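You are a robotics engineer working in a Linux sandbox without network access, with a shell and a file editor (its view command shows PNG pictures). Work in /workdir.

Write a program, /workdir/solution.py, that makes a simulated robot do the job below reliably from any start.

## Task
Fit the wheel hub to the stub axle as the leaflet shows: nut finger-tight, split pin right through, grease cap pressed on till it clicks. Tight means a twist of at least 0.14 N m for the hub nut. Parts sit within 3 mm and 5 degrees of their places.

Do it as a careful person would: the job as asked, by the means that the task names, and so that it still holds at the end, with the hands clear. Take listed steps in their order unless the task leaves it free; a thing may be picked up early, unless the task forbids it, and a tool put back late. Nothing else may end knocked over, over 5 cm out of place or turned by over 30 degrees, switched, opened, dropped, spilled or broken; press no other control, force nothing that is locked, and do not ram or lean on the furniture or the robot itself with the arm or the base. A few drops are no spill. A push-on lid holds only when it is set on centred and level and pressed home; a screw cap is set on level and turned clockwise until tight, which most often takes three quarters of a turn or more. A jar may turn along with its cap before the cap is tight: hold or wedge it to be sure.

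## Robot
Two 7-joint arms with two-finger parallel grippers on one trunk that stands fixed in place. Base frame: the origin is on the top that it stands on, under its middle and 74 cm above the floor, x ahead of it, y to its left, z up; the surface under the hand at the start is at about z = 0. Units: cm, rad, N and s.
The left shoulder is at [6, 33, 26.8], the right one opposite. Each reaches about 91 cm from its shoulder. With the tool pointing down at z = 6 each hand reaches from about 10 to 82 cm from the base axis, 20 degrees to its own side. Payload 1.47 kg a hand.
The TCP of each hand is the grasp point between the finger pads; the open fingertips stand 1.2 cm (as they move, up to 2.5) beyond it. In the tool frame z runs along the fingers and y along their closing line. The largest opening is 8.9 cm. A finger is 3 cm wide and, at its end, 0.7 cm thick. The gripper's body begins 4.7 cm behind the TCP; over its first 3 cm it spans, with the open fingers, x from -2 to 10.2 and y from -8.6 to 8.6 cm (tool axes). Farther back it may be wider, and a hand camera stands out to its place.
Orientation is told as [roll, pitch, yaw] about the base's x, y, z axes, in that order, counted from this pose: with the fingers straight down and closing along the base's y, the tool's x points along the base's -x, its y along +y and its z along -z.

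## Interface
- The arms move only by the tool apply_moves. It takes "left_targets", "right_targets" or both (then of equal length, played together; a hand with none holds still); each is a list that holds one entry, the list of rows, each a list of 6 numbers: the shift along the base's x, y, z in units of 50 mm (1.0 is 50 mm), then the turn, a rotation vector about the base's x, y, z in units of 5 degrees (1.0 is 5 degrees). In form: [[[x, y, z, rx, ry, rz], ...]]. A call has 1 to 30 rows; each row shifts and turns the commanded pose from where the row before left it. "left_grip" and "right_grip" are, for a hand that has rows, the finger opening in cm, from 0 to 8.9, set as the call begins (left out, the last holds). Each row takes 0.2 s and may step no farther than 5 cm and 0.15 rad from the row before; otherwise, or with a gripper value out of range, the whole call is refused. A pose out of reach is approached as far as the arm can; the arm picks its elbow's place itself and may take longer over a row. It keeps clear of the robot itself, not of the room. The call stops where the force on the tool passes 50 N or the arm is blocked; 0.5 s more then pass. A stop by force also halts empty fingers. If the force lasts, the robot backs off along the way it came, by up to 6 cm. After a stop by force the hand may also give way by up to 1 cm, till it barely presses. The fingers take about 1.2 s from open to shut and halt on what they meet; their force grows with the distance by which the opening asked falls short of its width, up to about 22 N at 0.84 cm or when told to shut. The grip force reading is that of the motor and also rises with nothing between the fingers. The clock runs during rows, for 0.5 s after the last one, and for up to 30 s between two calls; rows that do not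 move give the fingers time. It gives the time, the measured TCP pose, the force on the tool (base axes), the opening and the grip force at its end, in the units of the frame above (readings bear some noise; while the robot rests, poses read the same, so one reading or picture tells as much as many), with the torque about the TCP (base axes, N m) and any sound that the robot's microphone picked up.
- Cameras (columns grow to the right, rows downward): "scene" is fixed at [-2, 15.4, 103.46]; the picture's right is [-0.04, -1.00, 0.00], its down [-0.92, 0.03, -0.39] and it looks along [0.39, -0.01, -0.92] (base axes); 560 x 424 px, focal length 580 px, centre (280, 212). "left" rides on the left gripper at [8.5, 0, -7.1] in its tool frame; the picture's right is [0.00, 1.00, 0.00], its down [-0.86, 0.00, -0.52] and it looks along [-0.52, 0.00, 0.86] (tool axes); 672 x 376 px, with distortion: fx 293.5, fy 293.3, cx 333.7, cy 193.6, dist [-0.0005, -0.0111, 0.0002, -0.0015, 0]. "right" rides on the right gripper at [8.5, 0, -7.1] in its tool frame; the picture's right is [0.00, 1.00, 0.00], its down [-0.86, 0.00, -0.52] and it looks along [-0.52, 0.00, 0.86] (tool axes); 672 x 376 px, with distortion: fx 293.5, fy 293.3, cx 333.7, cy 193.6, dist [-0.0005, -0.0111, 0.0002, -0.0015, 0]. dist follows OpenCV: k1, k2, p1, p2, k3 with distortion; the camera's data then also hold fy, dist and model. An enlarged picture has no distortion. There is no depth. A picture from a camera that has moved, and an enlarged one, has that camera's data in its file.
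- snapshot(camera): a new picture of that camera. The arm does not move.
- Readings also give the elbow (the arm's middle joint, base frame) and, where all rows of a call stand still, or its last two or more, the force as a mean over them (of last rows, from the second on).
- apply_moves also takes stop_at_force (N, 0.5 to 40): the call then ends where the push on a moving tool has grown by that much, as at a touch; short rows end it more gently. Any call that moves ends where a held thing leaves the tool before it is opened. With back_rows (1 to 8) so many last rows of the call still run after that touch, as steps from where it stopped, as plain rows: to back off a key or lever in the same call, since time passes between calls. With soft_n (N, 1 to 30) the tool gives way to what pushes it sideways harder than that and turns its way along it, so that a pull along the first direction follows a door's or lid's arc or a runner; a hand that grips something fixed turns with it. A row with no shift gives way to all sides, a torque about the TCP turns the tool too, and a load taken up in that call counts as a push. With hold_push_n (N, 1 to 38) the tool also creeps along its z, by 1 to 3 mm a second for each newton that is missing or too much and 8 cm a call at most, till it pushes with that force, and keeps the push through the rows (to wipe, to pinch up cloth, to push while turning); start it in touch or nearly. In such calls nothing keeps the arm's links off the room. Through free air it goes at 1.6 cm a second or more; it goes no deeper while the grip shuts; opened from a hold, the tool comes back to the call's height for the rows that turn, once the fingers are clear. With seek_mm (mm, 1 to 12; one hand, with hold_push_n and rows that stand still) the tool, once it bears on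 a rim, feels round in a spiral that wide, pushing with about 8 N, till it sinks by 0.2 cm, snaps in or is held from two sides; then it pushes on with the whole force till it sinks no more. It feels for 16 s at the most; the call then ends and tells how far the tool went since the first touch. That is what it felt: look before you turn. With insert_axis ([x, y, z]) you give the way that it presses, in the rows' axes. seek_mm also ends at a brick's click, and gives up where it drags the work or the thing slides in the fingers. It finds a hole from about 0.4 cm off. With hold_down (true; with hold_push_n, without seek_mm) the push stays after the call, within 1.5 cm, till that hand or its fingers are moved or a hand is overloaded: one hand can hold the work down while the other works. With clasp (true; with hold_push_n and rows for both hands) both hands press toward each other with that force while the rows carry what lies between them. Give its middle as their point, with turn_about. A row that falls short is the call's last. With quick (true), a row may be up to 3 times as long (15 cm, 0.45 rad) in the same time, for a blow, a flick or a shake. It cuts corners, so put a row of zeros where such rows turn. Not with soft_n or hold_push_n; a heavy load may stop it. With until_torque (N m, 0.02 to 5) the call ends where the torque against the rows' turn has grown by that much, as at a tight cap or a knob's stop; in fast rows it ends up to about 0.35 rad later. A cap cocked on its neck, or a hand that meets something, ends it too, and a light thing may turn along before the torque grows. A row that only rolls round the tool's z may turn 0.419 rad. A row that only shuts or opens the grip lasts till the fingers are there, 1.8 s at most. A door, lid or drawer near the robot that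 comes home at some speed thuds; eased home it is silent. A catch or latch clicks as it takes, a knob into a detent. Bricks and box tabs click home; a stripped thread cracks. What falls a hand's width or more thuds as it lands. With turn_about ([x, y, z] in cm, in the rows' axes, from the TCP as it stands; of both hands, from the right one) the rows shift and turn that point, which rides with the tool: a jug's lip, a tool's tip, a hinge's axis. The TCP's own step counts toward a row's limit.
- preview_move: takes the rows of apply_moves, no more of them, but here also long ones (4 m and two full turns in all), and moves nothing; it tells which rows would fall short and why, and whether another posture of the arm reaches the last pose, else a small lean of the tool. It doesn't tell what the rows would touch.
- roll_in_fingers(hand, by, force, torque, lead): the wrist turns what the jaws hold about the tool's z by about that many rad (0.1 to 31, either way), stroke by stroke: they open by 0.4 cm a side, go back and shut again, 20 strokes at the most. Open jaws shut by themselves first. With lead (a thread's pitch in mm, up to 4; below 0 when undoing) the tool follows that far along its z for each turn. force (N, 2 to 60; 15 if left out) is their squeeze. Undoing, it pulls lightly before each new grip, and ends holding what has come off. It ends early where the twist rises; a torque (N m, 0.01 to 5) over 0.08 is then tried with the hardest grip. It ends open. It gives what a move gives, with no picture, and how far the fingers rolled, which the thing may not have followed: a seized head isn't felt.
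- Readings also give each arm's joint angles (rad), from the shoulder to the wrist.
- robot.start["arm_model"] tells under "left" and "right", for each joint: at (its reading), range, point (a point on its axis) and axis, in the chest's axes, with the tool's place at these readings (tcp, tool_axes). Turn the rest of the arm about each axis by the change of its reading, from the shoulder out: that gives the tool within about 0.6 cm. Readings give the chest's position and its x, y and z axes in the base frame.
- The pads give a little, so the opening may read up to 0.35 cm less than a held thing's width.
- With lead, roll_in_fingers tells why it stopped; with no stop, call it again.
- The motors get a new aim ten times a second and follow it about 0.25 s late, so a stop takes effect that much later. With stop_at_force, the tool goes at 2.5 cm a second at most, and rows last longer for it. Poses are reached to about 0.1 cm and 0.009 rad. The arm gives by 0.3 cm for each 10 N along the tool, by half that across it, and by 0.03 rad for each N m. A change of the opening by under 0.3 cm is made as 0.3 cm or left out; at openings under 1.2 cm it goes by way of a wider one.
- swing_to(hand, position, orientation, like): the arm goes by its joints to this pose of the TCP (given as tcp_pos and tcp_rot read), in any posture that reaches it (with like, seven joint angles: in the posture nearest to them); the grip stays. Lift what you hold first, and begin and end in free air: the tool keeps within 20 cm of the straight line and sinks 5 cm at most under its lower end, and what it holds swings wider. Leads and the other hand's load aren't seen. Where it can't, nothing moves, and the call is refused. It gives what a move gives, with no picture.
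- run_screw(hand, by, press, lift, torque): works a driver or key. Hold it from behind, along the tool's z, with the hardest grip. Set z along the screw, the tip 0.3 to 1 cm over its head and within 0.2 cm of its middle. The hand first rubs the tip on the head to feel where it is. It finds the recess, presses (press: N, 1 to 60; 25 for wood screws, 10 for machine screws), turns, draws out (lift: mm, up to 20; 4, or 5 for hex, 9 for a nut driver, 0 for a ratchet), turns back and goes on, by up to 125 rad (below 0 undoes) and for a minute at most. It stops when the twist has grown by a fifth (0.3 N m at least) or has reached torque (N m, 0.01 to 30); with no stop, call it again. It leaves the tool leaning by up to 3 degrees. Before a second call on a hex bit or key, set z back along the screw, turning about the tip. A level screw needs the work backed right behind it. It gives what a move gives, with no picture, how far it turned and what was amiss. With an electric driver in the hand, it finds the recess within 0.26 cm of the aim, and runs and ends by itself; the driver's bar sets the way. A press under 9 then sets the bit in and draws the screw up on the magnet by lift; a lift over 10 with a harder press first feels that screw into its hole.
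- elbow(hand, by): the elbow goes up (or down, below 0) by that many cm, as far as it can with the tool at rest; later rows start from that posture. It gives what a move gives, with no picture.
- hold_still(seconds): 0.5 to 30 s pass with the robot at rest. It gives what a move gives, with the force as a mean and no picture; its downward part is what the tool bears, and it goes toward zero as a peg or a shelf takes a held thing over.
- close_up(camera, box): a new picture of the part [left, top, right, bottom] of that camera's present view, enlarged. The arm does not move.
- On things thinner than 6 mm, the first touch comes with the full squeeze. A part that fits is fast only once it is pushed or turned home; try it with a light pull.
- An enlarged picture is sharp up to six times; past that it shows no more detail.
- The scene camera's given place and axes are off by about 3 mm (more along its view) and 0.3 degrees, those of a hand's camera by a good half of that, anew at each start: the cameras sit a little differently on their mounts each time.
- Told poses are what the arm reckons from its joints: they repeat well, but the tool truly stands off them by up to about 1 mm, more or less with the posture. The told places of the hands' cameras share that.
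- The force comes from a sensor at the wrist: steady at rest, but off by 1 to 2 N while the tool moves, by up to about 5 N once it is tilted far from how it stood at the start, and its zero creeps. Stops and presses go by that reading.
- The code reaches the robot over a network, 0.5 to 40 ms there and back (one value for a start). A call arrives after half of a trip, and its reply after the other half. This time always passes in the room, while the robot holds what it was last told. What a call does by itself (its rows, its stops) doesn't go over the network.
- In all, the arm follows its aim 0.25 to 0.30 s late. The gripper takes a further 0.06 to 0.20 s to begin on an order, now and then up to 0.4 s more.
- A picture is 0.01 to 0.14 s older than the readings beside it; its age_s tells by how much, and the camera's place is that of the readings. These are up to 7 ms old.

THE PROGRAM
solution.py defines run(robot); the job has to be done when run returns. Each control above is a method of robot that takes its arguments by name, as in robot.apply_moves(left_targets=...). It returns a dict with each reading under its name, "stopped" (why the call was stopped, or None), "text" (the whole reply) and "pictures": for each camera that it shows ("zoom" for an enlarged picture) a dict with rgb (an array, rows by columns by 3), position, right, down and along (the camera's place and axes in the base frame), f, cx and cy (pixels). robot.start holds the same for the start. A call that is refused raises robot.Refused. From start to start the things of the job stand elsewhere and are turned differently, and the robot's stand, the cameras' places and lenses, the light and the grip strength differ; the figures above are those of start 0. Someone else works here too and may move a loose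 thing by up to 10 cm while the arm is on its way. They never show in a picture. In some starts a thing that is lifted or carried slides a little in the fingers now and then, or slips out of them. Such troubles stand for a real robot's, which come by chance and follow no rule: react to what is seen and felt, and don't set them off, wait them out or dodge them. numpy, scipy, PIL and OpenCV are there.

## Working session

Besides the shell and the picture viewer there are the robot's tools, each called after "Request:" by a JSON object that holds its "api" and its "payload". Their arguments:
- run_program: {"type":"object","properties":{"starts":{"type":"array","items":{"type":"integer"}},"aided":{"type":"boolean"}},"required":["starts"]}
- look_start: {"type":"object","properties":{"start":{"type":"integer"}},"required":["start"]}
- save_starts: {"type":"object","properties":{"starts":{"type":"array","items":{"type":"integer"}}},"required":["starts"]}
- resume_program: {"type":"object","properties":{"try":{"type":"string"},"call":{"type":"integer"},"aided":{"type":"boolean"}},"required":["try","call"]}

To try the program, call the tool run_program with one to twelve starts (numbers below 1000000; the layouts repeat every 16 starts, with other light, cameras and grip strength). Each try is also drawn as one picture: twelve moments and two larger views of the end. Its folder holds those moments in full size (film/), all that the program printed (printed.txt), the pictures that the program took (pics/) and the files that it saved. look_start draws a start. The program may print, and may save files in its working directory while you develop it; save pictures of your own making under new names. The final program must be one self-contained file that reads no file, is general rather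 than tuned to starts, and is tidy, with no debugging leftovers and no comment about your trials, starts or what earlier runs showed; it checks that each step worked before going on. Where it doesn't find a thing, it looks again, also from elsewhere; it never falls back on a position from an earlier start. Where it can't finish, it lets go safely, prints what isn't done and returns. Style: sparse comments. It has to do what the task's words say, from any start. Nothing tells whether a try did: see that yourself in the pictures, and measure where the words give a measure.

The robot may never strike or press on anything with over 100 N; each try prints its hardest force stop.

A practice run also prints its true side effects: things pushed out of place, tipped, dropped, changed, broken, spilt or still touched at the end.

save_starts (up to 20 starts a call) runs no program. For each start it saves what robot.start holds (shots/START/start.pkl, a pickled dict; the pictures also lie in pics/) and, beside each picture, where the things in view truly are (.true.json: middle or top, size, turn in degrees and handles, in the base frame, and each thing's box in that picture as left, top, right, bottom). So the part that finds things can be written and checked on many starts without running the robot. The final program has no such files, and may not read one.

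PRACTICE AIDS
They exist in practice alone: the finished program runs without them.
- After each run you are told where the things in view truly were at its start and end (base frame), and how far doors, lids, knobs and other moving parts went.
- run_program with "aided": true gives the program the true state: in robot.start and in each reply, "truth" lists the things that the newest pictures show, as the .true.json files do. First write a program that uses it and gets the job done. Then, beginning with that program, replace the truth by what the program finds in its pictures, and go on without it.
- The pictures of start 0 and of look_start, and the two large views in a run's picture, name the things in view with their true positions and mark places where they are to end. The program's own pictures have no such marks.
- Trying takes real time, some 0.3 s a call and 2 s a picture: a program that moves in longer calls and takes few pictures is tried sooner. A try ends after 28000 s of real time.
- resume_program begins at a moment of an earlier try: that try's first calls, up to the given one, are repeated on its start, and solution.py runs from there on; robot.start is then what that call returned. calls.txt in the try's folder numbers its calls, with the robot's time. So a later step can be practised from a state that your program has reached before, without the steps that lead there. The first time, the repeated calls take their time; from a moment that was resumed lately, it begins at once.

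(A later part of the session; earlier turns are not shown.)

```bash
cd /workdir && cat src/h_stray.py
```

```text
# ---------------------------------------------------------------- parts that have got away

RIB_PAIR, RIB_PAIR_WIDTH = 3.25, 2.9


@dataclass
class Snatch:
    """A pose of the tool that takes a part which lies askew, with the closing line level."""
    position: np.ndarray
    axes: np.ndarray
    width: float
    opening: float

    def resembles(self, other):
        return np.linalg.norm(self.position - other.position) < 1.2 and np.linalg.norm(turn_between(self.axes, other.axes)) < 0.4


def snatches(thing):
    """The ways to take the thing as it lies, each with what speaks against it."""
    kind = thing.kind
    waist = thing.foot + thing.axes @ at_height(kind.centre, kind.waist)
    if kind in (LARGE, SMALL) and flat(thing.up) < 0.25 and waist[2] < thing.centre[2]:
        for way in product(np.arange(0, 2 * PI, PI / 12), (-0.65, 0.65), (1, -1)):
            yield 0, Snatch(*WallGrasp(kind, None, *way).pose(thing), WallGrasp.width, WallGrasp.opening)
        return
    width = 2 * np.interp(kind.waist, *np.transpose(kind.profile)[::-1])
    length = thing.axes[:, 0 if kind is PIN else 2]
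    shifts = (0, 1.0, -1.0, 2.0, -2.0)[:5 if kind is PIN else 3]
    for turn, lean, shift, depth in product(np.arange(0, 2 * PI, PI / 12), (0, 0.3, -0.3, 0.6, -0.6), shifts, (0.7, 0.4, 0.15)):
        axes, askew = tool_axes(bearing(length) + turn, lean), abs(np.sin(turn)) * flat(length)
        if askew < 0.27:
            position = waist + axes @ [shift, 0, depth - tip_reach(width)]
            yield 8 * askew + 0.7 * abs(shift) + 0.4 / depth + abs(lean), Snatch(position, axes, width, width + 1.3)


def ways_down(thing, snatch):
    """The tool's axes in which the snatched thing can be set down, best first: upright, or else on its side."""
    kind, (yaw, lean) = thing.kind, yaw_and_lean(snatch.axes)
    hand = np.vstack([hand_points([snatch.width]), HAND_BODY * [1.15, 1, 1]])
    load = (thing.foot + kind.hull @ thing.axes.T - snatch.position) @ snatch.axes
    ways = []
    for end in np.arange(-1.2, 0.8, 0.1):
        turn = turned(heading(yaw + PI / 2) * (lean - end))
        axes, upright = turn @ snatch.axes, (turn @ thing.up)[2]
        tilt = np.arccos(np.clip(upright if kind.underside else abs(upright), -1, 1))
        fall = (load @ axes[2]).min() - (hand @ axes[2]).min()
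        if fall < 0.5:
            ways.append(((2 * tilt if tilt < 0.8 else 3 + 6 * abs(tilt - kind.on_side)) + 3 * max(fall, 0) + 0.5 * abs(end), axes))
    return sorted(ways, key=lambda way: way[0])


def crowding(gap):
    return np.interp(gap, [-1.5, -0.3, 0, 0.4, 1.5], [25, 7, 3, 0.8, 0], left=np.inf)


class Rescue(Handling):
    """Finding a part again, and standing it upright on the bench."""

    def take(self, kind, tried):
        if kind not in self.loose:
            self.recover(kind)
        return self.pick(kind, tried)

    def recover(self, kind):
        near, tried = self.arm.position if self.last_seen is None else self.last_seen, []
        for _ in range(8):
            thing, view = self.track_down(kind, near)
            standing, near = recognise(view, kind, thing.centre - thing.axes @ kind.centre * (kind is PIN), 0.6), thing.centre
            level = abs(thing.axes[2, 0]) < 0.14 if kind is PIN else thing.up[2] > 0.985
            if level and standing.quality > 0.38 and np.linalg.norm(standing.centre - thing.centre) < 0.5:
                if self.plan_grasp(standing, []):
                    self.loose[kind] = standing
                    return
            try:
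                on_rest = clearance(thing.foot + kind.hull @ thing.axes.T, self.rest) < 0
                if on_rest and (kind is PIN or tried[1:]):
                    self.tip_rest(thing)
                else:
                    near = self.turn_up(thing, tried)
            except Trouble:
                near = self.arm.position
                self.put_back()
        raise Trouble(f"the {kind.name} could not be stood upright")

    def suspects(self, near):
        """Places where a stray may lie, each with its span and the heights of what would bear it."""
        seen = []
        for count, _ in enumerate(self.tour(near)):
            for place, size in sorted(self.odd_patches([]), key=lambda patch: flat(patch[0] - near)):
                if all(flat(place - other) + size > span + 1 for other, span in seen):
                    seen.append((place, size))
                    yield place, size + 0.5, (0.3,)
            if count == 1:
                for place in sorted((self.axle + 4.5 * heading(self.hole + k * PI / 2) + 6 * UP for k in range(4)),
                                    key=lambda place: flat(place - near)):
                    yield place, 4.5, (1.5, 5.0, 8.7)

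    def track_down(self, kind, near):
        """The part in its pose, and a view of it."""
        solids, doubtful = self.stack + self.loose_solids(), []
        for place, span, grounds in self.suspects(near):
            views = self.views_of(place, span + kind.radius)
            thing = fit_stray(views, kind, place, span, grounds, solids) if views[1:] else Thing(kind, place)
            if thing.quality > 0.4 and flat(thing.centre - self.axle) > 1:
                return thing, views[0]
            if thing.quality > 0.25 and flat(thing.centre - self.axle) > 1:
                doubtful.append((thing, views[0]))
        if not doubtful:
            raise Lost(f"the {kind.name} was not found")
        return max(doubtful, key=lambda sight: sight[0].quality)

    def views_of(self, place, half):
        """Close pictures of the place from up to three sides."""
        arm, solids, points = self.arm, self.obstacles(self.arm), hand_points([WIDE_OPEN])
        poses = []
        for roll, height in product(np.linspace(-2.6, 2.6, 14), (19, 25, 32)):
            yaw = arm.outward_yaw(place) - roll
            position, axes = at_height(place - 0.15 * (height - place[2]) * heading(yaw), height), tool_axes(yaw)
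            camera = position + axes @ arm.mount[0]
            if arm.can_take(position, axes) and arm.clearance(position, axes, points, solids) > 1:
                hidden = any(solid.hides(camera, place[None] + 2.5 * UP)[0] for solid in self.room + self.stack)
                poses.append((0.04 * height + 2 * hidden, yaw, position, axes))
        chosen, views = [], []
        for _ in range(min(3, len(poses))):
            chosen.append(min(poses, key=lambda pose: pose[0] + sum(np.cos(pose[1] - other[1]) for other in chosen)))
        for _, _, position, axes in chosen:
            with suppress(HeldUp):
                self.travel(position, axes, WIDE_OPEN)
                views.append(arm.close_up(place, half))
        return views

    def plan_snatch(self, thing, tried):
        ways, solids = [], {arm: self.obstacles(arm) for arm in self.arms}
        for cost, snatch in snatches(thing):
            if (snatch.position[2] + hand_points([snatch.width]) @ snatch.axes[2]).min() > -0.12:
                cost += 4 * sum(snatch.resembles(other) for other in tried)
                ways += [(cost + down, snatch) for down, _ in ways_down(thing, snatch)[:1]]
        least, chosen = np.inf, None
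        for arm in (self.arm, self.other(self.arm)):
            for cost, snatch in sorted(ways, key=lambda way: way[0]):
                cost += 8 * (arm is not self.arm)
                places = snatch.position - np.outer([0, 1.5, 4, HOVER], snatch.axes[:, 2])
                if cost < least and all(arm.can_take(place, snatch.axes) for place in places[::3]):
                    points = hand_points([snatch.opening, snatch.width])
                    cost += arm.strain(snatch.position, snatch.axes)
                    cost += crowding(min(arm.clearance(place, snatch.axes, points, solids[arm]) for place in places))
                    if cost < least:
                        least, chosen = cost, (arm, snatch)
        if chosen is None:
            raise Trouble(f"there is no room to take the {thing.kind.name}")
        return chosen

    def free_place(self, arm, near, axes, centre):
        """The tool's pose, tilted like the axes, that suits best for setting down a load with that centre."""
        solids, points = self.obstacles(arm) + MAST_FITTINGS, hand_points([6.0])
        spots = [(0.03 * flat(spot - near) + 0.8 * max(0, 9 - clearance(spot[None], solids)), spot) for spot in self.bare_spots]
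        least, chosen = 8, None
        for cost, spot in sorted(spots, key=lambda entry: entry[0]):
            for spin in np.arange(0, 2 * PI, PI / 6) * (cost < least):
                spun = turned(UP * spin) @ axes
                position, yaw = at_height(spot - spun @ centre, 3.5), yaw_and_lean(spun)[0]
                again = tool_axes(yaw, 0.6)
                poses = [(position, spun), (position + HOVER * UP, spun), (position - HOVER * spun[:, 2], spun),
                         (spot + 2 * UP - 2 * again[:, 2], again)]
                if cost < least and all(arm.can_take(*pose) for pose in poses):
                    total = cost + max(arm.strain(*pose) + crowding(arm.clearance(*pose, points, solids) - 1) for pose in poses)
                    if total < least:
                        least, chosen = total, (position, spun)
        return chosen

    def seize(self, snatch, squeeze):
        """Feels down to the pose, shuts the fingers there and lifts."""
        arm, down = self.arm, snatch.axes[:, 2]
        draw_in = tip_reach(snatch.width) - tip_reach(snatch.opening) + 0.1
        self.travel(snatch.position - HOVER * down, snatch.axes, snatch.opening)
        arm.move(snatch.position + draw_in * down, step=0.2, stop_at_force=3)
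        if (snatch.position - arm.position) @ down > 0.5:
            arm.move(snatch.position - HOVER * down)
            raise Trouble("the fingers did not get round the part")
        arm.shift(-draw_in * down)
        arm.grip(squeeze)
        self.way_back = arm.aim, arm.aim_axes, snatch.opening

    def set_down(self, position, opening):
        arm = self.arm
        arm.move(position - 0.4 * UP, step=0.2, stop_at_force=2.5)
        arm.play([np.zeros(6)] * 3, opening)
        self.way_back, self.load = None, np.zeros((0, 3))
        arm.shift(-HOVER * arm.aim_axes[:, 2], step=1.0)

    def turn_up(self, thing, tried):
        """Carries the thing to a free place and sets it down as nearly upright as the wrist allows; gives the place."""
        arm, snatch = self.plan_snatch(thing, tried)
        tried.append(snatch)
        load = (thing.foot + thing.kind.hull @ thing.axes.T - snatch.position) @ snatch.axes
        places = (self.free_place(arm, thing.centre, axes, load.mean(0)) for _, axes in ways_down(thing, snatch))
        position, axes = next(filter(None, places), (snatch.position, snatch.axes))
        position[2] = -(np.vstack([load, hand_points([snatch.width])]) @ axes[2]).min()
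        self.use(arm)
        self.seize(snatch, thing.kind.squeeze)
        self.load = load
        if not arm.shift(-HOVER * snatch.axes[:, 2], step=1.0, stop_at_force=10):
            raise Trouble(f"the {thing.kind.name} could not be lifted")
        self.travel(position + HOVER * UP, axes)
        self.set_down(position, snatch.opening)
        return position + axes @ load.mean(0)

    def tip_rest(self, thing):
        """Takes the parts rest by two of its ribs, lets the thing slide off on to the bench, and sets the rest back."""
        arm, points = self.arm, hand_points([RIB_PAIR_WIDTH + 1.6])
        solids = self.room + self.stack + self.loose_solids(under=RIB_TOP / 2)
        middle, along = self.rest_pose
        side = -np.sign((thing.centre - middle) @ along)

        def poses(middle, yaw, lean):
            position = middle + side * RIB_PAIR * along + (0.85 + tip_reach(RIB_PAIR_WIDTH)) * UP
            slide, tipped = -np.sign(lean) * heading(yaw), tool_axes(yaw, lean)
            edge = at_height(position + 2.2 * slide, 0)
            above = edge + 0.3 * UP + tipped @ tool_axes(yaw).T @ (position - edge)
            return [(position, tool_axes(yaw)), (position + 2 * UP + 8 * slide, tool_axes(yaw)), (above + 8 * slide, tipped),
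                    (above, tipped), (position + 2 * UP, tool_axes(yaw))]

        def cost(way):
            ahead = middle - np.sign(way[1]) * np.outer([5, 8, 11], heading(way[0]))
            room = clearance(np.vstack([ahead + k * along for k in (-4, 0, 4)]), solids)
            return max(50 * (not arm.can_take(*pose)) + arm.strain(*pose) + crowding(arm.clearance(*pose, points, solids))
                       for pose in poses(middle, *way)) + 3 * max(0, 3 - room) - abs(way[1])

        way = min(product(bearing(along) + np.array([PI, -PI]) / 2, (-0.9, -0.7, 0.65)), key=cost)
        position, axes = poses(middle, *way)[0]
        self.travel(position + 12 * UP, axes, WIDE_OPEN)
        self.note_rest(arm.close_up(middle, 5.5))
        (position, axes), *tipping = poses(self.rest_pose[0], *way)
        self.seize(Snatch(position, axes, RIB_PAIR_WIDTH, RIB_PAIR_WIDTH + 1.6), 0)
        arm.shift(2 * UP, step=0.5)
        for pose in tipping:
            arm.move(*pose, step=0.7)
        self.set_down(position + 0.3 * UP, RIB_PAIR_WIDTH + 1.6)
```

```bash
cd /workdir && cat src/i_job.py
```

```text
# ---------------------------------------------------------------- the job

NUT_SEAT, THREAD_LEAD, TIGHT = 10.7, 0.15, 0.27
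HUB_TOP, JOURNAL_TOP, PLATE_TOP = HUB.seat + HUB.height, 8.3, 4.18
PIN_PAST_MIDDLE = 0.12


def fit_on_axle(view, kind, axle, seat):
    """The part where it fits best on the axle, at its seat or caught higher up."""
    shaft = None if kind is CAP else column(axle, 0.8, AXLE_TOP)
    rims = circles(kind.rims, bearing(view.place - axle))

    def attempt(foot, tilt, spread):
        axes = turned(tilt)
        if kind.marks:
            axes = max((axes @ turned(UP * yaw) for yaw in np.arange(0, kind.period, 0.02)),
                       key=lambda turn: search(view, kind.marks, [foot], 0.05, turn)[0])
        return refine(view, kind, foot, axes, np.eye(3), spread + [0.1 * bool(kind.marks)], hidden_by=shaft)

    starts = []
    for tilt, towards in [(0, 0), *product((0.14, 0.27), np.arange(12) * PI / 6)]:
        span = (AXLE_TOP - seat - 0.3) / 2
        feet = lattice(axle + (AXLE_TOP - span) * UP, (span, 0.15 * bool(tilt)), 0.075, UP, heading(towards))
        scores = search(view, rims, feet, 0.06, turned(tilt * heading(towards + PI / 2)))
        starts.append((scores.max(), feet[scores.argmax()], tilt * heading(towards + PI / 2)))
    starts.sort(key=lambda start: -start[0])
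    caught = best(attempt(foot, tilt, [0.08, 0.08, 0.2, 0.1, 0.1]) for _, foot, tilt in starts[:6])
    seated = attempt(place_rims(view, kind.rims, axle + seat * UP, 0), 0 * UP, [0.1, 0.1, 0.05, 0.005, 0.005])
    quality, foot, axes = caught if caught[0] > max(seated[0] + 0.18, 0.56) else seated
    return Thing(kind, foot, bearing(axes[:, 0]), quality, np.cross(UP, axes[:, 2]))


def fit_in_hole(view, axle, yaw):
    """The split pin where it fits best in the axle's hole, pointing about that way."""
    eyes = lattice(axle + PIN.seat * UP - 2.1 * heading(yaw), (1.0, 0.3), 0.04, heading(yaw), heading(yaw + PI / 2))
    fits = []
    for roll in (0, 0.26, -0.26):
        rolled = turned([roll, 0, 0])
        eye = eyes[search(view, circles(PIN.rims), eyes, 0.04, turned(UP * yaw) @ rolled).argmax()]
        for axes in (turned(UP * yaw), turned(UP * bearing(axle - eye))):
            fits.append(refine(view, PIN, eye, axes @ rolled, axes, [0.15, 0.1, 0.02, 0.05, 0.02, 0.05],
                               hidden_by=column(axle, 1.0, AXLE_TOP)))
    quality, eye, axes = best(fits)
    return Thing(PIN, eye, bearing(axes[:, 0]), quality)


class Job(Rescue):
    def __init__(self, robot):
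        super().__init__(robot)
        self.nut, self.clicks_before_cap = None, None

    def square_yaws(self, kind):
        """The yaws at which the part is in its place and the fingers pass between the hub's studs."""
        step = kind.period or (PI / 2 if HUB not in self.to_fit else PI / 12)
        return self.hole + np.arange(0, 2 * PI - 0.1, step)

    def easiest(self, position, yaws):
        """The upright tool's axes at the yaw that suits the arm best there."""
        return min(map(tool_axes, yaws), key=lambda axes: self.awkwardness(position, axes)
                   + 0.2 * np.linalg.norm(turn_between(self.arm.aim_axes, axes)))

    def lowest(self, grasp, axes):
        """How low the tool can go on the axle before its palm or its fingertips land."""
        ground = AXLE_TOP if grasp.by_wall else HUB_TOP if grasp.kind in (SMALL, WASHER) else 0
        tips = (hand_points([grasp.width]) @ axes[2]).min()
        return self.arm.axle[2] + max(AXLE_TOP - PALM, ground + 0.08 - tips)

    def lower(self, hold, yaw):
        """Threads the part down the axle as far as it and the hand can go; where it catches, lines it up anew."""
        arm, kind = self.arm, hold.kind
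        over = arm.axle + (AXLE_TOP + 0.8) * UP
        end = HUB_TOP + 0.05 if kind is RING else kind.seat - 0.3
        for attempt in range(7):
            aside = 0.1 * (attempt > 1) * heading(1.26 * attempt)
            position, axes = hold.tool_pose(arm.axle + aside + end * UP, yaw)
            position[2] = max(position[2], self.lowest(hold.grasp, axes))
            arm.move(at_height(position, arm.aim[2]))
            for force in (4, 7):
                arm.move(position, step=0.3, stop_at_force=force)
                if arm.position[2] < position[2] + 0.5:
                    return
            arm.move(at_height(arm.aim, hold.tool_pose(over, yaw)[0][2]), step=0.5, stop_at_force=12)
            hold = self.line_up(hold, over, yaw)
        raise Trouble(f"the {kind.name} does not go down the axle")

    def look_at_axle(self, height, half):
        """A close picture of the axle at that height, from over it with the hand open."""
        arm = self.arm
        position = arm.axle + LOOK_HEIGHT * UP
        if np.linalg.norm(arm.position - position) > 2 or flat(arm.axes[:, 2]) > 0.45:
            self.travel(position, self.easiest(position, self.square_yaws(HUB)), 6.0)
        elif arm.opening < 4:
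            arm.grip(6.0)
        return arm.close_up(arm.axle + height * UP, half)

    def on_axle(self, kind, seat):
        """The part as it shows on the axle (None if it does not), and whether it sits at that height."""
        view = self.look_at_axle((seat + kind.height + AXLE_TOP) / 2, max(kind.radius + 1, (AXLE_TOP - seat) / 2))
        axle = self.arm.axle if kind is CAP else axle_in(view, self.arm.axle)
        thing = fit_on_axle(view, kind, axle, seat)
        if thing.quality < 0.42:
            return None, False
        square = kind not in (HUB, LOCK) or abs(wrap(thing.yaw - self.hole, kind.period)) < 0.08
        return thing, square and not self.caught(thing, seat) and flat(thing.foot - axle) < 0.25

    def caught(self, thing, seat):
        return abs(thing.foot[2] - self.arm.axle[2] - seat) > 0.25 or flat(thing.up) > 0.08

    def press_down(self, thing):
        """Sets a cocked part level with a light push of both fingertips, astride the axle."""
        arm, kind = self.arm, thing.kind
        floor = max(kind.seat + kind.height - 0.2, {LARGE: JOURNAL_TOP + 0.15, SMALL: HUB_TOP + 0.1}.get(kind, 0))
        end = arm.axle + max(floor + tip_reach(kind.astride), AXLE_TOP - PALM) * UP
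        yaws = bearing(thing.up) + np.array([PI, -PI]) / 2
        if kind is RING or flat(thing.up) < 0.04:
            yaws = sorted(self.square_yaws(kind), key=lambda yaw: abs(wrap(yaw - yaws[0], PI)))[:2]
        self.travel(at_height(end, LOOK_HEIGHT), self.easiest(end, yaws), kind.astride)
        top = thing.foot[2] + kind.height + kind.radius * flat(thing.up)
        arm.move(at_height(end, max(end[2], top + tip_reach(kind.astride) + 0.5)), step=0.5, stop_at_force=4)
        arm.move(end, step=0.15, stop_at_force=8)
        arm.move(at_height(end, LOOK_HEIGHT), step=1.5)

    def push(self, point, way, run_up):
        """Pushes sideways with the edge of the shut fingertips, until that has come to the point."""
        arm = self.arm
        end = point - FINGER_HALF_WIDTH * way + tip_reach(0) * UP
        start = end - run_up * way
        self.travel(at_height(start, LOOK_HEIGHT), self.easiest(start, bearing(way) + np.array([0, PI])), 0)
        if arm.move(start, step=0.4, stop_at_force=3) and arm.trim():
            arm.move(end, step=0.1, stop_at_force=4)
            arm.move(start, step=0.5)
        arm.move(at_height(arm.aim, LOOK_HEIGHT), step=1.5)

    def nudge(self, seal):
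        """Pushes the seal's low side in, where it lies askew on its seat and out of reach of a grip."""
        out = unit(at_height(seal.up if flat(seal.up) > 0.04 else seal.foot - self.arm.axle, 0))
        self.push(self.arm.axle + (SEAL.radius - 0.1) * out + (PLATE_TOP + 0.15) * UP, -out, 1.0)

    def seat_on_axle(self, kind):
        """As on_axle, after helping the part down where it has caught."""
        thing, sits = self.on_axle(kind, kind.seat)
        for _ in range(3):
            if thing is None or not self.caught(thing, kind.seat):
                break
            (self.nudge if kind is SEAL and thing.foot[2] < 6 else self.press_down)(thing)
            thing, sits = self.on_axle(kind, kind.seat)
        return thing, sits

    def retake(self, thing):
        """Takes hold of a part that hangs on the axle, across the way that it leans."""
        arm, kind = self.arm, thing.kind
        ways = [Grasp(kind, arm, yaw - self.hole * bool(kind.marks)) for yaw in self.square_yaws(kind)]
        grasp = min(ways, key=lambda grasp: self.awkwardness(*grasp.pose(thing)) + 30 * abs(grasp.pose(thing)[1][:, 1] @ thing.up))
        position, axes = grasp.pose(thing)
        position[2] = max(position[2] - 0.4 * grasp.on_ground, self.lowest(grasp, axes))
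        self.travel(at_height(position, LOOK_HEIGHT), axes, grasp.opening)
        arm.move(position, step=0.4, stop_at_force=3)
        return self.take_hold(thing, grasp)

    def left_at_axle(self, kind, tried):
        """Whether the last attempt ended at the axle without the part in the hand."""
        return tried and kind not in self.loose and flat(self.arm.position - self.axle) < 12

    def slide_on(self, kind, tried):
        """Threads the part on to the axle, from the bench or from where it has caught, and checks that it sits."""
        thing, sits = self.seat_on_axle(kind) if self.left_at_axle(kind, tried) else (None, False)
        if not sits:
            hold = self.retake(thing) if thing else self.take(kind, tried)
            hold, yaw = self.bring(hold, lambda _: self.arm.axle + (AXLE_TOP + 0.8) * UP, dict.fromkeys(self.square_yaws(kind), 0))
            self.lower(hold, yaw)
            self.let_go(hold)
            thing, sits = self.seat_on_axle(kind)
        if not sits:
            raise Trouble(f"the {kind.name} does not sit in its place")
        return thing

    def tighten(self, nut):
        """Runs the nut down stroke by stroke, then turns it on until the twist is well over what is asked."""
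        arm = self.arm
        position, points = arm.axle + (NUT_SEAT + 0.35 + tip_reach(NUT.width)) * UP, hand_points([3.5])
        outward = arm.outward_yaw(arm.axle)
        rolls = np.linspace(-WRIST_RANGE, WRIST_RANGE, 30)
        clear = [arm.clearance(position, tool_axes(outward - roll), points, self.room) > 0 for roll in rolls]
        runs, _ = ndimage.label(clear)
        first, last = rolls[runs == np.bincount(runs, clear).argmax()][[0, -1]] + [0.1, -0.1]
        roll = first + (outward - nut.yaw - first) % NUT.period
        self.travel(position + 3 * UP, tool_axes(outward - roll), 3.5)
        if not arm.move(position, step=0.4, stop_at_force=4):
            raise Trouble("the fingers do not get round the hub nut")
        total, full = 0.0, 2 * PI * (NUT.seat - NUT_SEAT) / THREAD_LEAD
        while total < 1.6 * full:
            arm.grip(0)
            if not arm.holding():
                raise Trouble("the fingers missed the hub nut")
            slack, stroke = arm.reading("moment")[2], last - roll
            free = arm.roll(-stroke, 0.4 if total + stroke < 0.85 * full else 0.15,
                            -THREAD_LEAD * stroke / (2 * PI), until_torque=0.12)
            tight = not free and self.nip_up(slack)
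            now = roll + stroke + wrap(outward - yaw_and_lean(arm.axes)[0] - roll - stroke)
            total += max(now - roll, 0.5)
            arm.grip(3.5)
            if tight:
                arm.move(at_height(arm.aim, LOOK_HEIGHT), step=1.5)
                return
            roll = first + (now - first) % NUT.period
            arm.roll(now - roll, rise=position[2] - arm.aim[2])
            if not arm.at(position, tool_axes(outward - roll), 0.1):
                arm.move(position, tool_axes(outward - roll))
        raise Trouble("the hub nut does not come tight")

    def nip_up(self, slack):
        arm = self.arm
        for _ in range(12):
            arm.play([[0, 0, 0, 0, 0, -0.05]] + [np.zeros(6)] * 2)
            twist = arm.reading("moment")[2] - slack
            if twist > TIGHT or twist < 0.06:
                break
        return twist > 0.18

    def fit_nut(self, tried):
        self.nut = self.nut or self.slide_on(NUT, tried)
        self.tighten(self.nut)
        self.nut, sits = self.on_axle(NUT, NUT_SEAT)
        if not sits:
            raise Trouble("the hub nut is not down on its washer")
        return self.nut

    def insert_pin(self, hold):
        arm, axle = self.arm, self.arm.axle

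        def eye(yaw, past, height=HOLE_HEIGHT):
            return axle + (past - EYE_TO_MIDDLE) * heading(yaw) + (height - PIN.height / 2) * UP

        hold, yaw = self.bring(hold, lambda yaw: eye(yaw, -4.0, HOLE_HEIGHT + 1.2), {self.hole: 0, self.hole + PI: 5})
        aside = heading(yaw + PI / 2)
        axle = axle_in(arm.close_up(axle + AXLE_TOP * UP, 2), axle)
        for up, left in ((0, 0), (0.15, 0), (-0.15, 0), (0, 0.13), (0, -0.13), (0.3, 0), (-0.28, 0)):
            miss = up * UP + left * aside
            arm.move(*hold.tool_pose(eye(yaw, -3.5) + miss, yaw), step=0.5)
            if arm.move(*hold.tool_pose(eye(yaw, -1.0) + miss, yaw), step=0.15, stop_at_force=4):
                break
        else:
            arm.move(*hold.tool_pose(eye(yaw, -4.0), yaw), step=0.5)
            raise Trouble("the split pin does not go into its hole")
        arm.move(*hold.tool_pose(eye(yaw, PIN_PAST_MIDDLE) + miss, yaw), step=0.12, stop_at_force=4)
        arm.shift(-0.13 * UP)
        self.let_go(hold)

    def pin_in_hole(self):
        """The pin as it shows in its hole (None if it does not), and how much farther it has to go."""
        view = self.look_at_axle(HOLE_HEIGHT, 3.2)
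        axle = axle_in(view, self.arm.axle)
        pin = max((fit_in_hole(view, axle, self.hole + turn) for turn in (0, PI)), key=lambda pin: pin.quality)
        return pin if pin.quality > 0.25 else None, PIN_PAST_MIDDLE - (pin.middle - axle) @ heading(pin.yaw)

    def fit_pin(self, tried):
        pin, short = self.pin_in_hole() if self.left_at_axle(PIN, tried) else (None, 0)
        if pin is None:
            self.insert_pin(self.take(PIN, tried))
            pin, short = self.pin_in_hole()
        for within in (0.11, 0.14, 0.17):
            if pin and abs(short) > within:
                way = np.sign(short) * heading(pin.yaw)
                self.push(pin.middle + (abs(short) - pin.radius) * way - 0.3 * UP, way, abs(short) + 0.6)
                pin, short = self.pin_in_hole()
        if pin is None or abs(short) > 0.2:
            raise Trouble("the split pin is not right through its hole")
        return pin

    def fit_cap(self, tried):
        if not tried:
            self.clicks_before_cap = sum(arm.clicks for arm in self.arms)
        cap = self.slide_on(CAP, tried)
        arm = self.arm
        over = arm.axle + (CAP.seat + CAP.height + tip_reach(0) + 0.4) * UP
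        arm.move(at_height(over, arm.aim[2]), tool_axes(yaw_and_lean(arm.aim_axes)[0]))
        arm.grip(0)
        arm.move(over)
        for force in (20, 30, 38):
            arm.play([np.zeros(6)] * 10, hold_push_n=force)
            clicked = sum(arm.clicks for arm in self.arms) > self.clicks_before_cap
            if clicked:
                break
        arm.move(at_height(arm.aim, LOOK_HEIGHT), step=1.5)
        if not clicked:
            raise Trouble("the grease cap did not click home")
        return cap

    def fit(self, kind):
        special = {NUT: self.fit_nut, PIN: self.fit_pin, CAP: self.fit_cap}
        tried, lost = [], 0
        for attempts_left in reversed(range(10)):
            try:
                thing = special[kind](tried) if kind in special else self.slide_on(kind, tried)
                break
            except (Trouble, self.arm.robot.Refused) as trouble:
                self.put_back()
                lost += isinstance(trouble, Lost)
                if not attempts_left or lost > 1:
                    raise
                if isinstance(trouble, Lost):
                    self.look_at_axle(AXLE_TOP, 5)
        self.stack += solids_of(thing)
        self.fitted.append(thing)
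        self.to_fit.remove(kind)


def run(robot):
    job = Job(robot)
    try:
        job.find_fixtures()
        job.find_parts()
        for kind in ORDER:
            job.fit(kind)
    except (Trouble, robot.Refused) as trouble:
        print(f"Stopped: {trouble}. Not fitted: {', '.join(kind.name for kind in job.to_fit)}.")
    try:
        job.park()
    except (Trouble, robot.Refused) as trouble:
        print(f"The hand is not drawn back all the way: {trouble}.")
```

```bash
cd /workdir && cat dev/log.py dev/rs dev/lg dev/go_on.py dev/drops.py dev/hack_pin.py; echo ------; cat tmp/ed.py tmp/base.py tmp/st.py tmp/smp.py tmp/t1.py tmp/plan.py; ls runs | tail -20
```

```text
import pickle,functools,traceback
np.set_printoptions(precision=2,suppress=True,linewidth=200)
LOG=open('log.txt','w'); JOB=[None]; VIEWS=[]; TRUE={}
def L(*a): print(f"{JOB[0].arm.readings.get('time_s',0):6.1f}" if JOB[0] else '',*a,file=LOG,flush=True)
def short(x):
    if isinstance(x,Kind): return x.name
    if isinstance(x,Thing): return f'<{x.kind.name} {x.foot} {np.degrees(x.yaw):.1f} q{x.quality:.2f}'+(f' t{np.degrees(flat(x.up)):.0f}>' if flat(x.up)>0.01 else '>')
    if isinstance(x,Grasp): return f'<{x.arm.side}{" WALL"*x.by_wall} turn {np.degrees(x.turn):.0f} lean {x.lean} shift {x.shift}>'
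    if isinstance(x,Hold): return f'<hold {x.offset} pitch {np.degrees(np.arctan2(x.axes[0,2],-x.axes[2,2])):.1f} yaw {np.degrees(np.arctan2(x.axes[1,0],-x.axes[0,0])):.1f}>'
    if isinstance(x,(tuple,list)): return ' '.join(short(y) for y in x)
    if isinstance(x,float): return f'{x:.2f}'
    return str(x)
def state(a=None):
    a=a or JOB[0].arm; return f"p{a.position} F{a.reading('ft_force')} Mz{a.reading('moment')[2]} o{a.opening} g{a.reading('finger_force')}"
def true(kind):
    key={'grease seal':'seal','large bearing':'large','small bearing':'small','bearing spacer':'spacer'}.get(kind.name,kind.name)
    return ' '.join(f"TRUE {t['centre']} z{t['foot_top_z']} yaw {t['yaw']} tilt {t['tilt']}" for n,t in TRUE.items() if key in n)
def spy(owner,name,extra=None):
    f=getattr(owner,name) if owner else globals()[name]
    @functools.wraps(f)
    def g(*a,**k):
        try: r=f(*a,**k)
        except Trouble as e:
            if not getattr(e,'told',0): L('TROUBLE in',name,':',e,state()); print('TROUBLE',JOB[0].arm.readings.get('time_s'),e); e.told=1
            raise
        if extra is not False: L(name,'->',short(r),extra(*a) if extra else '')
        return r
    setattr(owner,name,g) if owner else globals().__setitem__(name,g)
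_init=Job.__init__
class Tap:
    def __init__(s,r): s.r=r; s.start=r.start; s.Refused=r.Refused; s.n=0
    def __getattr__(s,n):
        def call(**k):
            s.n+=1
            try: r=getattr(s.r,n)(**k)
            except s.Refused as e: L('   refused',n,str(e)[:200]); raise
            t=r.get('truth') or []
            for x in (t['things'] if isinstance(t,dict) else t): TRUE[x['name']]=x
            odd=[l[:150] for l in r['text'].split('\n') if any(w in l for w in('heard','out of reach','stopped','left the','slip'))]
            side='left' if 'left_targets' in k or k.get('hand')=='left' else 'right'
            if odd: L(f'   #{s.n}',n,r.get(side+'_tcp_pos'),'F',r.get(side+'_ft_force'),[o.replace('the force on the tool changed by as much as was asked','touch').split('; the comm')[0] for o in odd])
            return r
        return call
def init(s,robot): _init(s,Tap(robot)); JOB[0]=s
Job.__init__=init
_cu=Arm.close_up
def cu(s,*a):
    v=_cu(s,*a); VIEWS.append((s.robot.n,s.bench,s.position,s.axes,s.opening,{k:x for k,x in v.__dict__.items() if k not in('tint','bare','smoothed','rgb','blue','light')})); pickle.dump(VIEWS,open('views.pkl','wb')); return v
Arm.close_up=cu
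Q=[]
_rf=refine
def refine(*a,**k):
    r=_rf(*a,**k); Q.append((r[0],r[1],np.degrees(np.arccos(min(1,r[2][2,2]))))); return r
def qs():
    if not Q: return ''
    f=lambda q:f'{q[0]:.2f}{q[1]}t{q[2]:.0f}'
    s='A'+f(Q[0])+(' B'+f(max(Q[1:],key=lambda q:q[0])) if Q[1:] else ''); Q.clear(); return s
N=lambda: f'#{JOB[0].arm.robot.n}'
spy(Bench,'calibrate',lambda s:f'{s.arm.side} {s.arm.axle} {np.degrees(s.hole):.1f} {s.arm.mount_error*[1,1,1,100,100,100]}')
spy(Bench,'look_round',lambda s:f'{N()} missing {[k.name for k in s.to_fit if k not in s.loose]}')
spy(Bench,'note',lambda s,t:N()+short(t))
for n in('travel','find','touch'): spy(Bench,n,False)
spy(Bench,'get_free',lambda s:state()+str(s.arm.reading('joint angles'))); spy(Job,'retake',lambda *a:state())
spy(Job,'plan_grasp'); spy(Job,'approach',lambda s,k,t:N()+' '+true(k)); spy(Job,'pick',lambda *a:state())
spy(None,'measure_hold',lambda a,v,h:f'{N()} {qs()} o{a.opening} g{a.reading("finger_force")} was {h.offset} '+true(h.kind))
spy(None,'axle_in',lambda v,a:f'from {a}')
spy(Job,'lower',lambda s,h,y:f'foot {h.foot(s.arm)-s.arm.axle} '+state())
spy(Job,'on_axle',lambda s,k,z:f'{N()} {qs()} '+true(k)); spy(Job,'nip_up',lambda *a:state()); spy(Job,'put_back',lambda s:N())
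for n in('slide_on','tighten','fit_nut','fit_cap','bring','check_hold'): spy(Job,n,False)
spy(Job,'pin_in_hole',lambda s:N()+qs()+true(PIN)); spy(Job,'fit_pin',False); spy(Job,'insert_pin',lambda *a:state())
for n in('press_down','nudge','push'): spy(Job,n,lambda *a:N())
spy(Job,'fit',lambda s,k:f'======== {k.name} {N()}')

def enc(x):
    if isinstance(x,Kind): return ('@kind',x.name)
    if isinstance(x,Thing): return ('@thing',enc(x.kind),x.foot.tolist(),float(x.yaw),float(x.quality))
    if isinstance(x,Solid): return ('@solid',x.normals.tolist(),x.offsets.tolist())
    if isinstance(x,np.ndarray): return ('@arr',x.tolist(),x.shape)
    if isinstance(x,dict): return ('@dict',[(enc(k),enc(v)) for k,v in x.items()])
    if isinstance(x,(list,tuple)): return ('@list',[enc(y) for y in x])
    return x.item() if isinstance(x,np.generic) else x
def dec(x):
    if not isinstance(x,tuple): return x
    t=x[0]
    if t=='@kind': return next(k for k in ORDER if k.name==x[1])
    if t=='@thing': return Thing(dec(x[1]),np.array(x[2]),x[3],x[4])
    if t=='@solid': return Solid(np.array(x[1]),np.array(x[2]))
    if t=='@arr': return np.array(x[1]).reshape(x[2])
    if t=='@dict': return {dec(k):dec(v) for k,v in x[1]}
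    return [dec(y) for y in x[1]]
def dump(job,name):
    d={k:v for k,v in job.__dict__.items() if k not in('arms','arm')}; d['i']=job.arms.index(job.arm); d['n']=job.arm.robot.n; d['A']=[]
    for a in job.arms:
        e={k:v for k,v in a.__dict__.items() if k not in('robot','readings','lens')}; e['lens']={k:v for k,v in a.lens.items() if k!='rgb'}
        e['readings']={k:v for k,v in a.readings.items() if k not in('pictures','truth')}; d['A'].append(e)
    open(f'state_{name}.txt','w').write(repr(enc(d)))
def restore(robot,text):
    d=dec(eval(text)); job=Job.__new__(Job); tap=Tap(robot); tap.n=d.pop('n'); job.arms=[]
    for e in d.pop('A'):
        a=Arm.__new__(Arm); a.__dict__.update(e); a.robot=tap; a.lens['rgb']=np.zeros((376,672,3),np.uint8); job.arms.append(a)
    job.arm=job.arms[d.pop('i')]; job.__dict__.update(d); JOB[0]=job; return job
_fit=Job.fit
def fit_(s,k):
    dump(s,k.name.split()[-2]+k.name.split()[-1]); L('state',k.name,N()); return _fit(s,k)
Job.fit=fit_
#!/bin/bash
# rs RUN statename driver.py : builds a resume program; prints the call to resume at
cd /workdir; f=$(ls runs/$1*/state_*$2*.txt | head -1)
python3 - "$f" <<'P'
import sys,re
t=open(sys.argv[1]).read(); open('/workdir/tmp/state.py','w').write('\nSTATE='+repr(t)+'\n'); print(sys.argv[1],'call',re.search(r"\('n', (\d+)\)",t).group(1))
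P
./mk.sh dev/log.py tmp/state.py ${3:-dev/go_on.py}
#!/bin/bash
# lg run t0 t1
awk -v a=$2 -v b=$3 '$1+0>=a && $1+0<=b' /workdir/runs/$1*/log.txt | sed -e 's/  */ /g; s/\[ /[/g; s/ \]/]/g; s/apply_moves //; s/ -> None//; s/hand out of reach, approached as far as the arm can/OOR/; s/stopped in row/st/; s/ (\(left\|right\) hand)//; s/, /,/g' | cut -c1-${4:-250}


def run(robot):
    job = restore(robot, STATE)
    try:
        for kind in list(job.to_fit): job.fit(kind)
    except Trouble as trouble: print('Stopped', trouble)
    job.park()

def truth_of(kind):
    key={'grease seal':'seal','large bearing':'large','small bearing':'small','bearing spacer':'spacer'}.get(kind.name,kind.name)
    return next(((n,t) for n,t in TRUE.items() if key in n),(None,None))
SAMPLES=[]
def drop(job,kind,rng):
    hold=job.pick(kind,[]); arm=job.arm
    yaw=job.hole; target=hold.tool_pose(arm.axle+13.8*UP-(kind is PIN)*5.5*heading(yaw),yaw)
    yaws=job.square_yaws(kind) if kind is not PIN else [job.hole]
    yaw=min(yaws,key=lambda y:job.awkwardness(*hold.tool_pose(arm.axle+13.8*UP,y)))
    target=hold.tool_pose(arm.axle+13.8*UP-(kind is PIN)*5.5*heading(yaw),yaw)
    way=job.plan_way(*target,np.vstack([hand_points([arm.opening]),job.load]),job.obstacles(arm))
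    u=rng.random(); g=min(8.9,kind.width+1.0)
    try:
        if u<0.2: phase='lift'; arm.shift(0.5*UP,grip=g)
        elif u<0.35: phase='rise'; arm.move(at_height(arm.aim,way[0][0][2]),grip=g)
        else:
            arm.move(at_height(arm.aim,way[0][0][2])); k=int(rng.integers(0,max(1,len(way)-3)))
            phase=f'way {k}/{len(way)}'
            if k: arm.follow(way[1:k+1])
            arm.follow(way[k+1:],grip=g)
    except Dropped: pass
    job.way_back,job.load=None,np.zeros((0,3))
    arm.play([np.zeros(6)]*12)
    name,_=truth_of(kind); TRUE.pop(name,None)
    arm.robot.snapshot(camera='scene')
    for a,p,ax in [(arm,None,None)]+list(job.viewpoints(arm.position))[:11]:
        if name in TRUE: break
        if p is not None:
            if not a.can_take(p,ax): continue
            job.travel(p,ax,WIDE_OPEN)
        arm.snapshot(); arm.robot.snapshot(camera='scene')
    if name not in TRUE: L('SAMPLE',kind.name,phase,'GONE'); return False
    c=np.array(TRUE[name]['centre']); calls=[]
    for roll in (0,2.0,-2.0,1.0,-1.0):
        yaw=arm.outward_yaw(c)-roll; p=at_height(c-2*heading(yaw),max(c[2]+14,19)); ax=tool_axes(yaw)
        if len(calls)<3 and arm.can_take(p,ax) and arm.clearance(p,ax,hand_points([WIDE_OPEN]),job.obstacles(arm))>1:
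            job.travel(p,ax,WIDE_OPEN); arm.close_up(c,max(kind.radius,2)+3); calls.append(arm.robot.n)
    t=dict(TRUE[name]); L('SAMPLE',kind.name,phase,calls,true(kind),f'r{flat(np.array(t["centre"])-job.axle):.1f}')
    SAMPLES.append(dict(kind=kind.name,phase=phase,calls=calls,truth=t,all=dict(TRUE),state=len(SAMPLES))); dump(job,f's{len(SAMPLES)-1}_'); pickle.dump(SAMPLES,open('samples.pkl','wb'))
    tilt=t['tilt'] if kind in (LARGE,HUB,SMALL,LOCK,CAP) else min(t['tilt'],180-t['tilt'])
    ok=tilt<3 and (t['foot_top_z'][0]<0.1 or abs(t['foot_top_z'][0]-1.3)<0.1) and flat(np.array(t['centre'])-job.axle)>9
    if ok:
        job.find([kind],c); ok=kind in job.loose
    if not ok: job.stack.append(column(at_height(t['centre'],0),max(kind.radius,2.1),t['foot_top_z'][1]))
    return ok
def run(robot):
    job=Job(robot); job.find_fixtures(); job.find(ORDER)
    rng=np.random.default_rng(int(abs(job.arm.axle[0])*1e5)%100000)
    if rng.random()<0.6:
        for kind in ORDER[:4]: job.fit(kind)
        kinds=[PIN,WASHER,SMALL,LOCK,NUT,RING,CAP]
    else: kinds=[PIN,LARGE,SPACER,SEAL,CAP,HUB]
    for again in range(3):
        for kind in list(kinds):
            if job.arm.readings['time_s']>1000: return
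            try:
                if not drop(job,kind,rng): kinds.remove(kind); job.to_fit.remove(kind)
            except (Trouble,robot.Refused) as e:
                job.put_back(); kinds.remove(kind)

_ins=Job.insert_pin
def ins(s,h):
    global PIN_PAST_MIDDLE
    keep=PIN_PAST_MIDDLE; PIN_PAST_MIDDLE=[-0.5,-0.15,0.36,0.0][s.arm.robot.n%4]; L('HACK past',PIN_PAST_MIDDLE)
    try: return _ins(s,h)
    finally: PIN_PAST_MIDDLE=keep
Job.insert_pin=ins
------
def sub(f,a,b):
    f='/workdir/src/'+f if not f.startswith(('/','dev')) else f
    s=open(f).read(); assert s.count(a)==1,(f,a,s.count(a)); open(f,'w').write(s.replace(a,b))
import sys,pickle,glob,json,time
for f in ['a_geom','b_view','c_parts','d_find','d_stray']: exec(open('/workdir/src/'+f+'.py').read())
np.set_printoptions(precision=3,suppress=True,linewidth=160)
def pose(r,h='right'): return np.array(r[h+'_tcp_pos']),Rotation.from_euler('xyz',r[h+'_tcp_rot']).as_matrix()@TOOL_DOWN
def load(f,off=np.zeros(6)):
    pic,r=pickle.load(open(f,'rb')); return View(pic,None,off),r
def view_of(d,bench=None):
    v=View.__new__(View); v.__dict__.update(d); v.smoothed={}
    v.bench=bench_tint(v.rgb) if bench is None else bench
    v.sort_colours(v.bench)
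    return v
def views_of(f): return [view_of(d) for d in pickle.load(open(f,'rb'))]
def truth(s):
    T={}
    for f in glob.glob(f'/workdir/shots/{s}/pics/*.true.json'):
        for t in json.load(open(f))['things']: T[t['name']]=t
    return T
def park(s): return views_of(f'/workdir/runs/02{0 if s<12 else 1}_start{s}/park.pkl')
def draw(im,v,o,origin,axes=np.eye(3),col=(255,0,0)):
    for p in v.project(origin+o.points@axes.T):
        if abs(p).max()<2000: cv2.circle(im,(int(round(p[0])),int(round(p[1]))),0,col,-1)
    return im
def save(name,ims,n=2,sc=1):
    ims=[cv2.resize(i if i.ndim==3 else np.dstack([i]*3),None,fx=sc,fy=sc,interpolation=cv2.INTER_AREA if sc<1 else cv2.INTER_CUBIC) for i in ims]
    w=max(i.shape[1] for i in ims); h=max(i.shape[0] for i in ims)
    W=np.zeros((h*((len(ims)+n-1)//n),w*n,3),np.uint8)
    for k,i in enumerate(ims): W[k//n*h:k//n*h+i.shape[0],k%n*w:k%n*w+i.shape[1]]=i
    cv2.imwrite('/workdir/tmp/'+name+'.png',W[...,::-1])
ALL=pickle.load(open('/workdir/tmp/truth.pkl','rb'))
def surveys():
    for f in sorted(glob.glob('/workdir/runs/02[34]_*/survey.pkl')):
        S=pickle.load(open(f,'rb')); s=int(f.split('start')[1].split('/')[0])
        S['views']=[(n,view_of(d,S['bench'])) for n,d in S['views']]; yield s,S
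NAMES={SEAL:'brown grease seal',LARGE:'large taper bearing',SPACER:'black bearing spacer',HUB:'wheel hub',SMALL:'small taper bearing',WASHER:'thrust washer',NUT:'hub nut',LOCK:'slotted nut lock',PIN:'split pin',RING:'orange centring ring',CAP:'grease cap'}
KIND={v:k for k,v in NAMES.items()}; SHORT={k:n for k,n in zip(ORDER,'seal large spacer hub small washer nut lock pin ring cap'.split())}

from PIL import Image
for f in ['e_room']: exec(open('/workdir/src/'+f+'.py').read())
def run_views(run):
    """views of a logged run: list of (call no, view, tcp, axes, opening)"""
    d=glob.glob(f'/workdir/runs/{run}*')[0]
    V=pickle.load(open(d+'/views.pkl','rb')); fs=sorted(glob.glob(d+'/pics/*_zoom.png'),key=lambda f:int(f.split('/')[-1].split('_')[0]))
    out={}
    for (n,bench,p,ax,o,dd),f in zip(V,fs):
        out[n]=(f,bench,p,ax,o,dd)
    return out
def get(V,n):
    f,bench,p,ax,o,dd=V[n]; dd=dict(dd); dd['rgb']=np.array(Image.open(f).convert('RGB')); return view_of(dd,bench)
exec(open('/workdir/tmp/sim.py').read())
_src=open('/workdir/dev/log.py').read()
exec(_src[_src.index('def dec('):_src.index('def dump(')])
def state_of(run,name):
    f=glob.glob(f'/workdir/runs/{run}*/state_*{name}*.txt')[0]
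    d=dec(eval(open(f).read())); job=Job.__new__(Job); d.pop('n'); job.arms=[]
    for e in d.pop('A'):
        a=Arm.__new__(Arm); a.__dict__.update(e); a.lens['rgb']=np.zeros((376,672,3),np.uint8); job.arms.append(a)
    job.arm=job.arms[d.pop('i')]; job.__dict__.update(d); return job
exec(open('/workdir/tmp/st.py').read())
def samples(pat='045'):
    out=[]
    for f in sorted(glob.glob(f'/workdir/runs/{pat}*/samples.pkl')):
        run=f.split('/')[-2]; V=run_views(run)
        for s in pickle.load(open(f,'rb')):
            s['kind']=next(k for k in ORDER if k.name==s['kind']); s['run']=run; s['V']=V; s['id']=f"{run[-2:]}.{s['state']}"
            t=s['truth']; tl=t['tilt'] if s['kind'] in (LARGE,HUB,SMALL,LOCK,CAP) else min(t['tilt'],180-t['tilt']); z=t['foot_top_z'][0]
            s['hard']=not(tl<3 and (abs(z)<0.1 or abs(z-1.3)<0.1)); out.append(s)
    return out
def label(im,t): im=im.copy(); cv2.putText(im,t,(5,22),0,0.8,(255,255,0),2); return im
exec(open('/workdir/tmp/smp.py').read())
from multiprocessing import Pool
SS=[s for s in samples(sys.argv[2] if sys.argv[2:] else '045') if s['calls'] and (s['hard'] if sys.argv[1]=='hard' else sys.argv[1]=='all' or s['id'] in sys.argv[1].split(',') or SHORT[s['kind']] in sys.argv[1].split(','))]
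def one(i):
    s=SS[i]; k=s['kind']; views=[get(s['V'],n) for n in s['calls']]; c=np.array(s['truth']['centre']); t0=time.time()
    th=fit_stray(views,k,at_height(c,0)+[0.7,-0.6,0],3,(0,) if c[2]<5 else (1,5,8.5))
    tl=np.degrees(np.linalg.norm(th.tilt)); tt=s['truth']['tilt']
    if not k.underside: tl=min(tl,180-tl); tt=min(tt,180-tt)
    bad=np.linalg.norm(th.centre-c)>0.3 or abs(tl-tt)>8
    im=views[0].rgb.copy(); draw(im,views[0],contour(k,(views[0].place-th.centre)@th.axes),th.foot,th.axes)
    return bad,s['hard'],f"{s['id']} {SHORT[k]} n{len(views)} q{th.quality:.2f} d{np.round(th.centre-c,1)} t{tl:.0f}/{tt} {time.time()-t0:.0f}s"+' BAD'*int(bad),label(im[:,130:540],s['id']),th.quality
with Pool(2) as p: R=p.map(one,range(len(SS)),1)
for r in R:
    if r[0] or r[1] or len(R)<20: print(r[2])
print('easy q',sorted(round(r[4],2) for r in R if not r[1])[:10])
if any(r[0] for r in R): save('m',[r[3] for r in R if r[0]],4,0.8)
exec(open('/workdir/tmp/sim.py').read())
class R: start=pickle.load(open('/workdir/shots/0/start.pkl','rb'))
AX={0:(33.93,12.71,45),1:(33.34,-19.05,135),2:(34.98,-27.02,90),3:(25,23,90),5:(33.98,19.79,45),9:(35,-27,90),10:(29.71,-15.56,135),12:(35,-27,90)}
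for k in(4,6,7,8,11): AX[k]=(36.75,-15.55,135)
for s in (29,30,31):
    S=pickle.load(open(f'/workdir/runs/024_start{s}/survey.pkl','rb')); AX[s-16]=(*S['axle'][:2],np.degrees(S['hole']))
def job_of(L):
    T=ALL[L]; j=Job(R); j.axle=np.array([*AX[L][:2],0.]); j.hole=np.radians(AX[L][2])
    m=at_height(T['leaflet']['centre'],0); f=np.radians(T['leaflet']['yaw']-90); out=heading(j.hole+PI/2)
    j.room+=[leaflet_solid(m,f),Solid(out[None],np.array([m@out-12]))]
    j.stack=[upright(j.axle,[6.0]*4,1.2,yaw=j.hole),upright(j.axle,[4.6,5.0]*2,4.3,yaw=j.hole),column(j.axle,1.4,9.0),column(j.axle,0.9,AXLE_TOP)]
    r=T.get('ribbed parts rest') or dict(centre=(np.array(T['split pin']['centre'])+T['thrust washer']['centre'])/2,yaw=T['split pin']['yaw']); j.rest=[upright(at_height(r['centre'],0),[4.8,2.2]*2,RIB_TOP,yaw=np.radians(r['yaw']))]
    for k in ORDER:
        t=T.get(NAMES[k]) or dict(centre=2*np.array(r['centre'])-T['thrust washer']['centre'],yaw=r['yaw'],foot_top_z=[1.3]); y=np.radians(t['yaw'])+PI*(k is PIN); j.loose[k]=Thing(k,at_height(t['centre'],t['foot_top_z'][0])-(k is PIN)*EYE_TO_MIDDLE*heading(y),y)
    for a in j.arms: a.readings=dict(a.readings); a.readings[a.side+'_tcp_pos']=a.home
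    j.arm=min(j.arms,key=lambda a:flat(j.axle+10*out-a.base)); j.arm.axle=j.axle; j.arm.readings[j.arm.side+'_tcp_pos']=j.axle+19*UP
    return j
if __name__=='__main__':
  for L in range(16):
    j=job_of(L); o=f'L{L} {j.arm.side[0]} {np.round(AX[L])}'
    for k in ORDER:
        th=j.loose[k]; t0=time.time()
        try:
            g=j.plan_grasp(th,[]); p,ax=g.pose(th); gap=g.arm.clearance(p,ax,hand_points([g.opening,g.width]),j.obstacles(g.arm,th)[:-1]); q=g.arm.posture(p,ax)[0]
            if k in(LARGE,PIN) or g.lean or g.arm is not j.arm or gap<0.5 or time.time()-t0>1.5: o+=f' | {SHORT[k]} {g.arm.side[0]}{"W" if g.by_wall else ""} l{g.lean} gap{gap:.1f} q6 {q[5]:.1f}'+(f' {time.time()-t0:.0f}s' if time.time()-t0>1.5 else '')
            if g.by_wall:
                h=Hold(g,ax.T@(th.foot-p),ax.T@turned(UP*g.yaw(th))); keep=j.arm; j.arm=g.arm
                o+=f' awk{min(j.awkwardness(*h.tool_pose(j.axle+13.8*UP,y)) for y in np.arange(0,6.2,PI/12)):.1f}'; j.arm=keep
        except Trouble as e: o+=f' | {SHORT[k]} NONE'
        del j.loose[k]; j.stack+=solids_of(Thing(k,j.axle+k.seat*UP,j.hole))
    print(o)
044_start48
044_start49
044_start50
044_start52
044_start59
044_start60
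044_start61
044_start62
044_start63
044_start64
044_start65
044_start66
045_start67
045_start68
045_start69
045_start70
045_start71
045_start72
045_start73
045_start74
```

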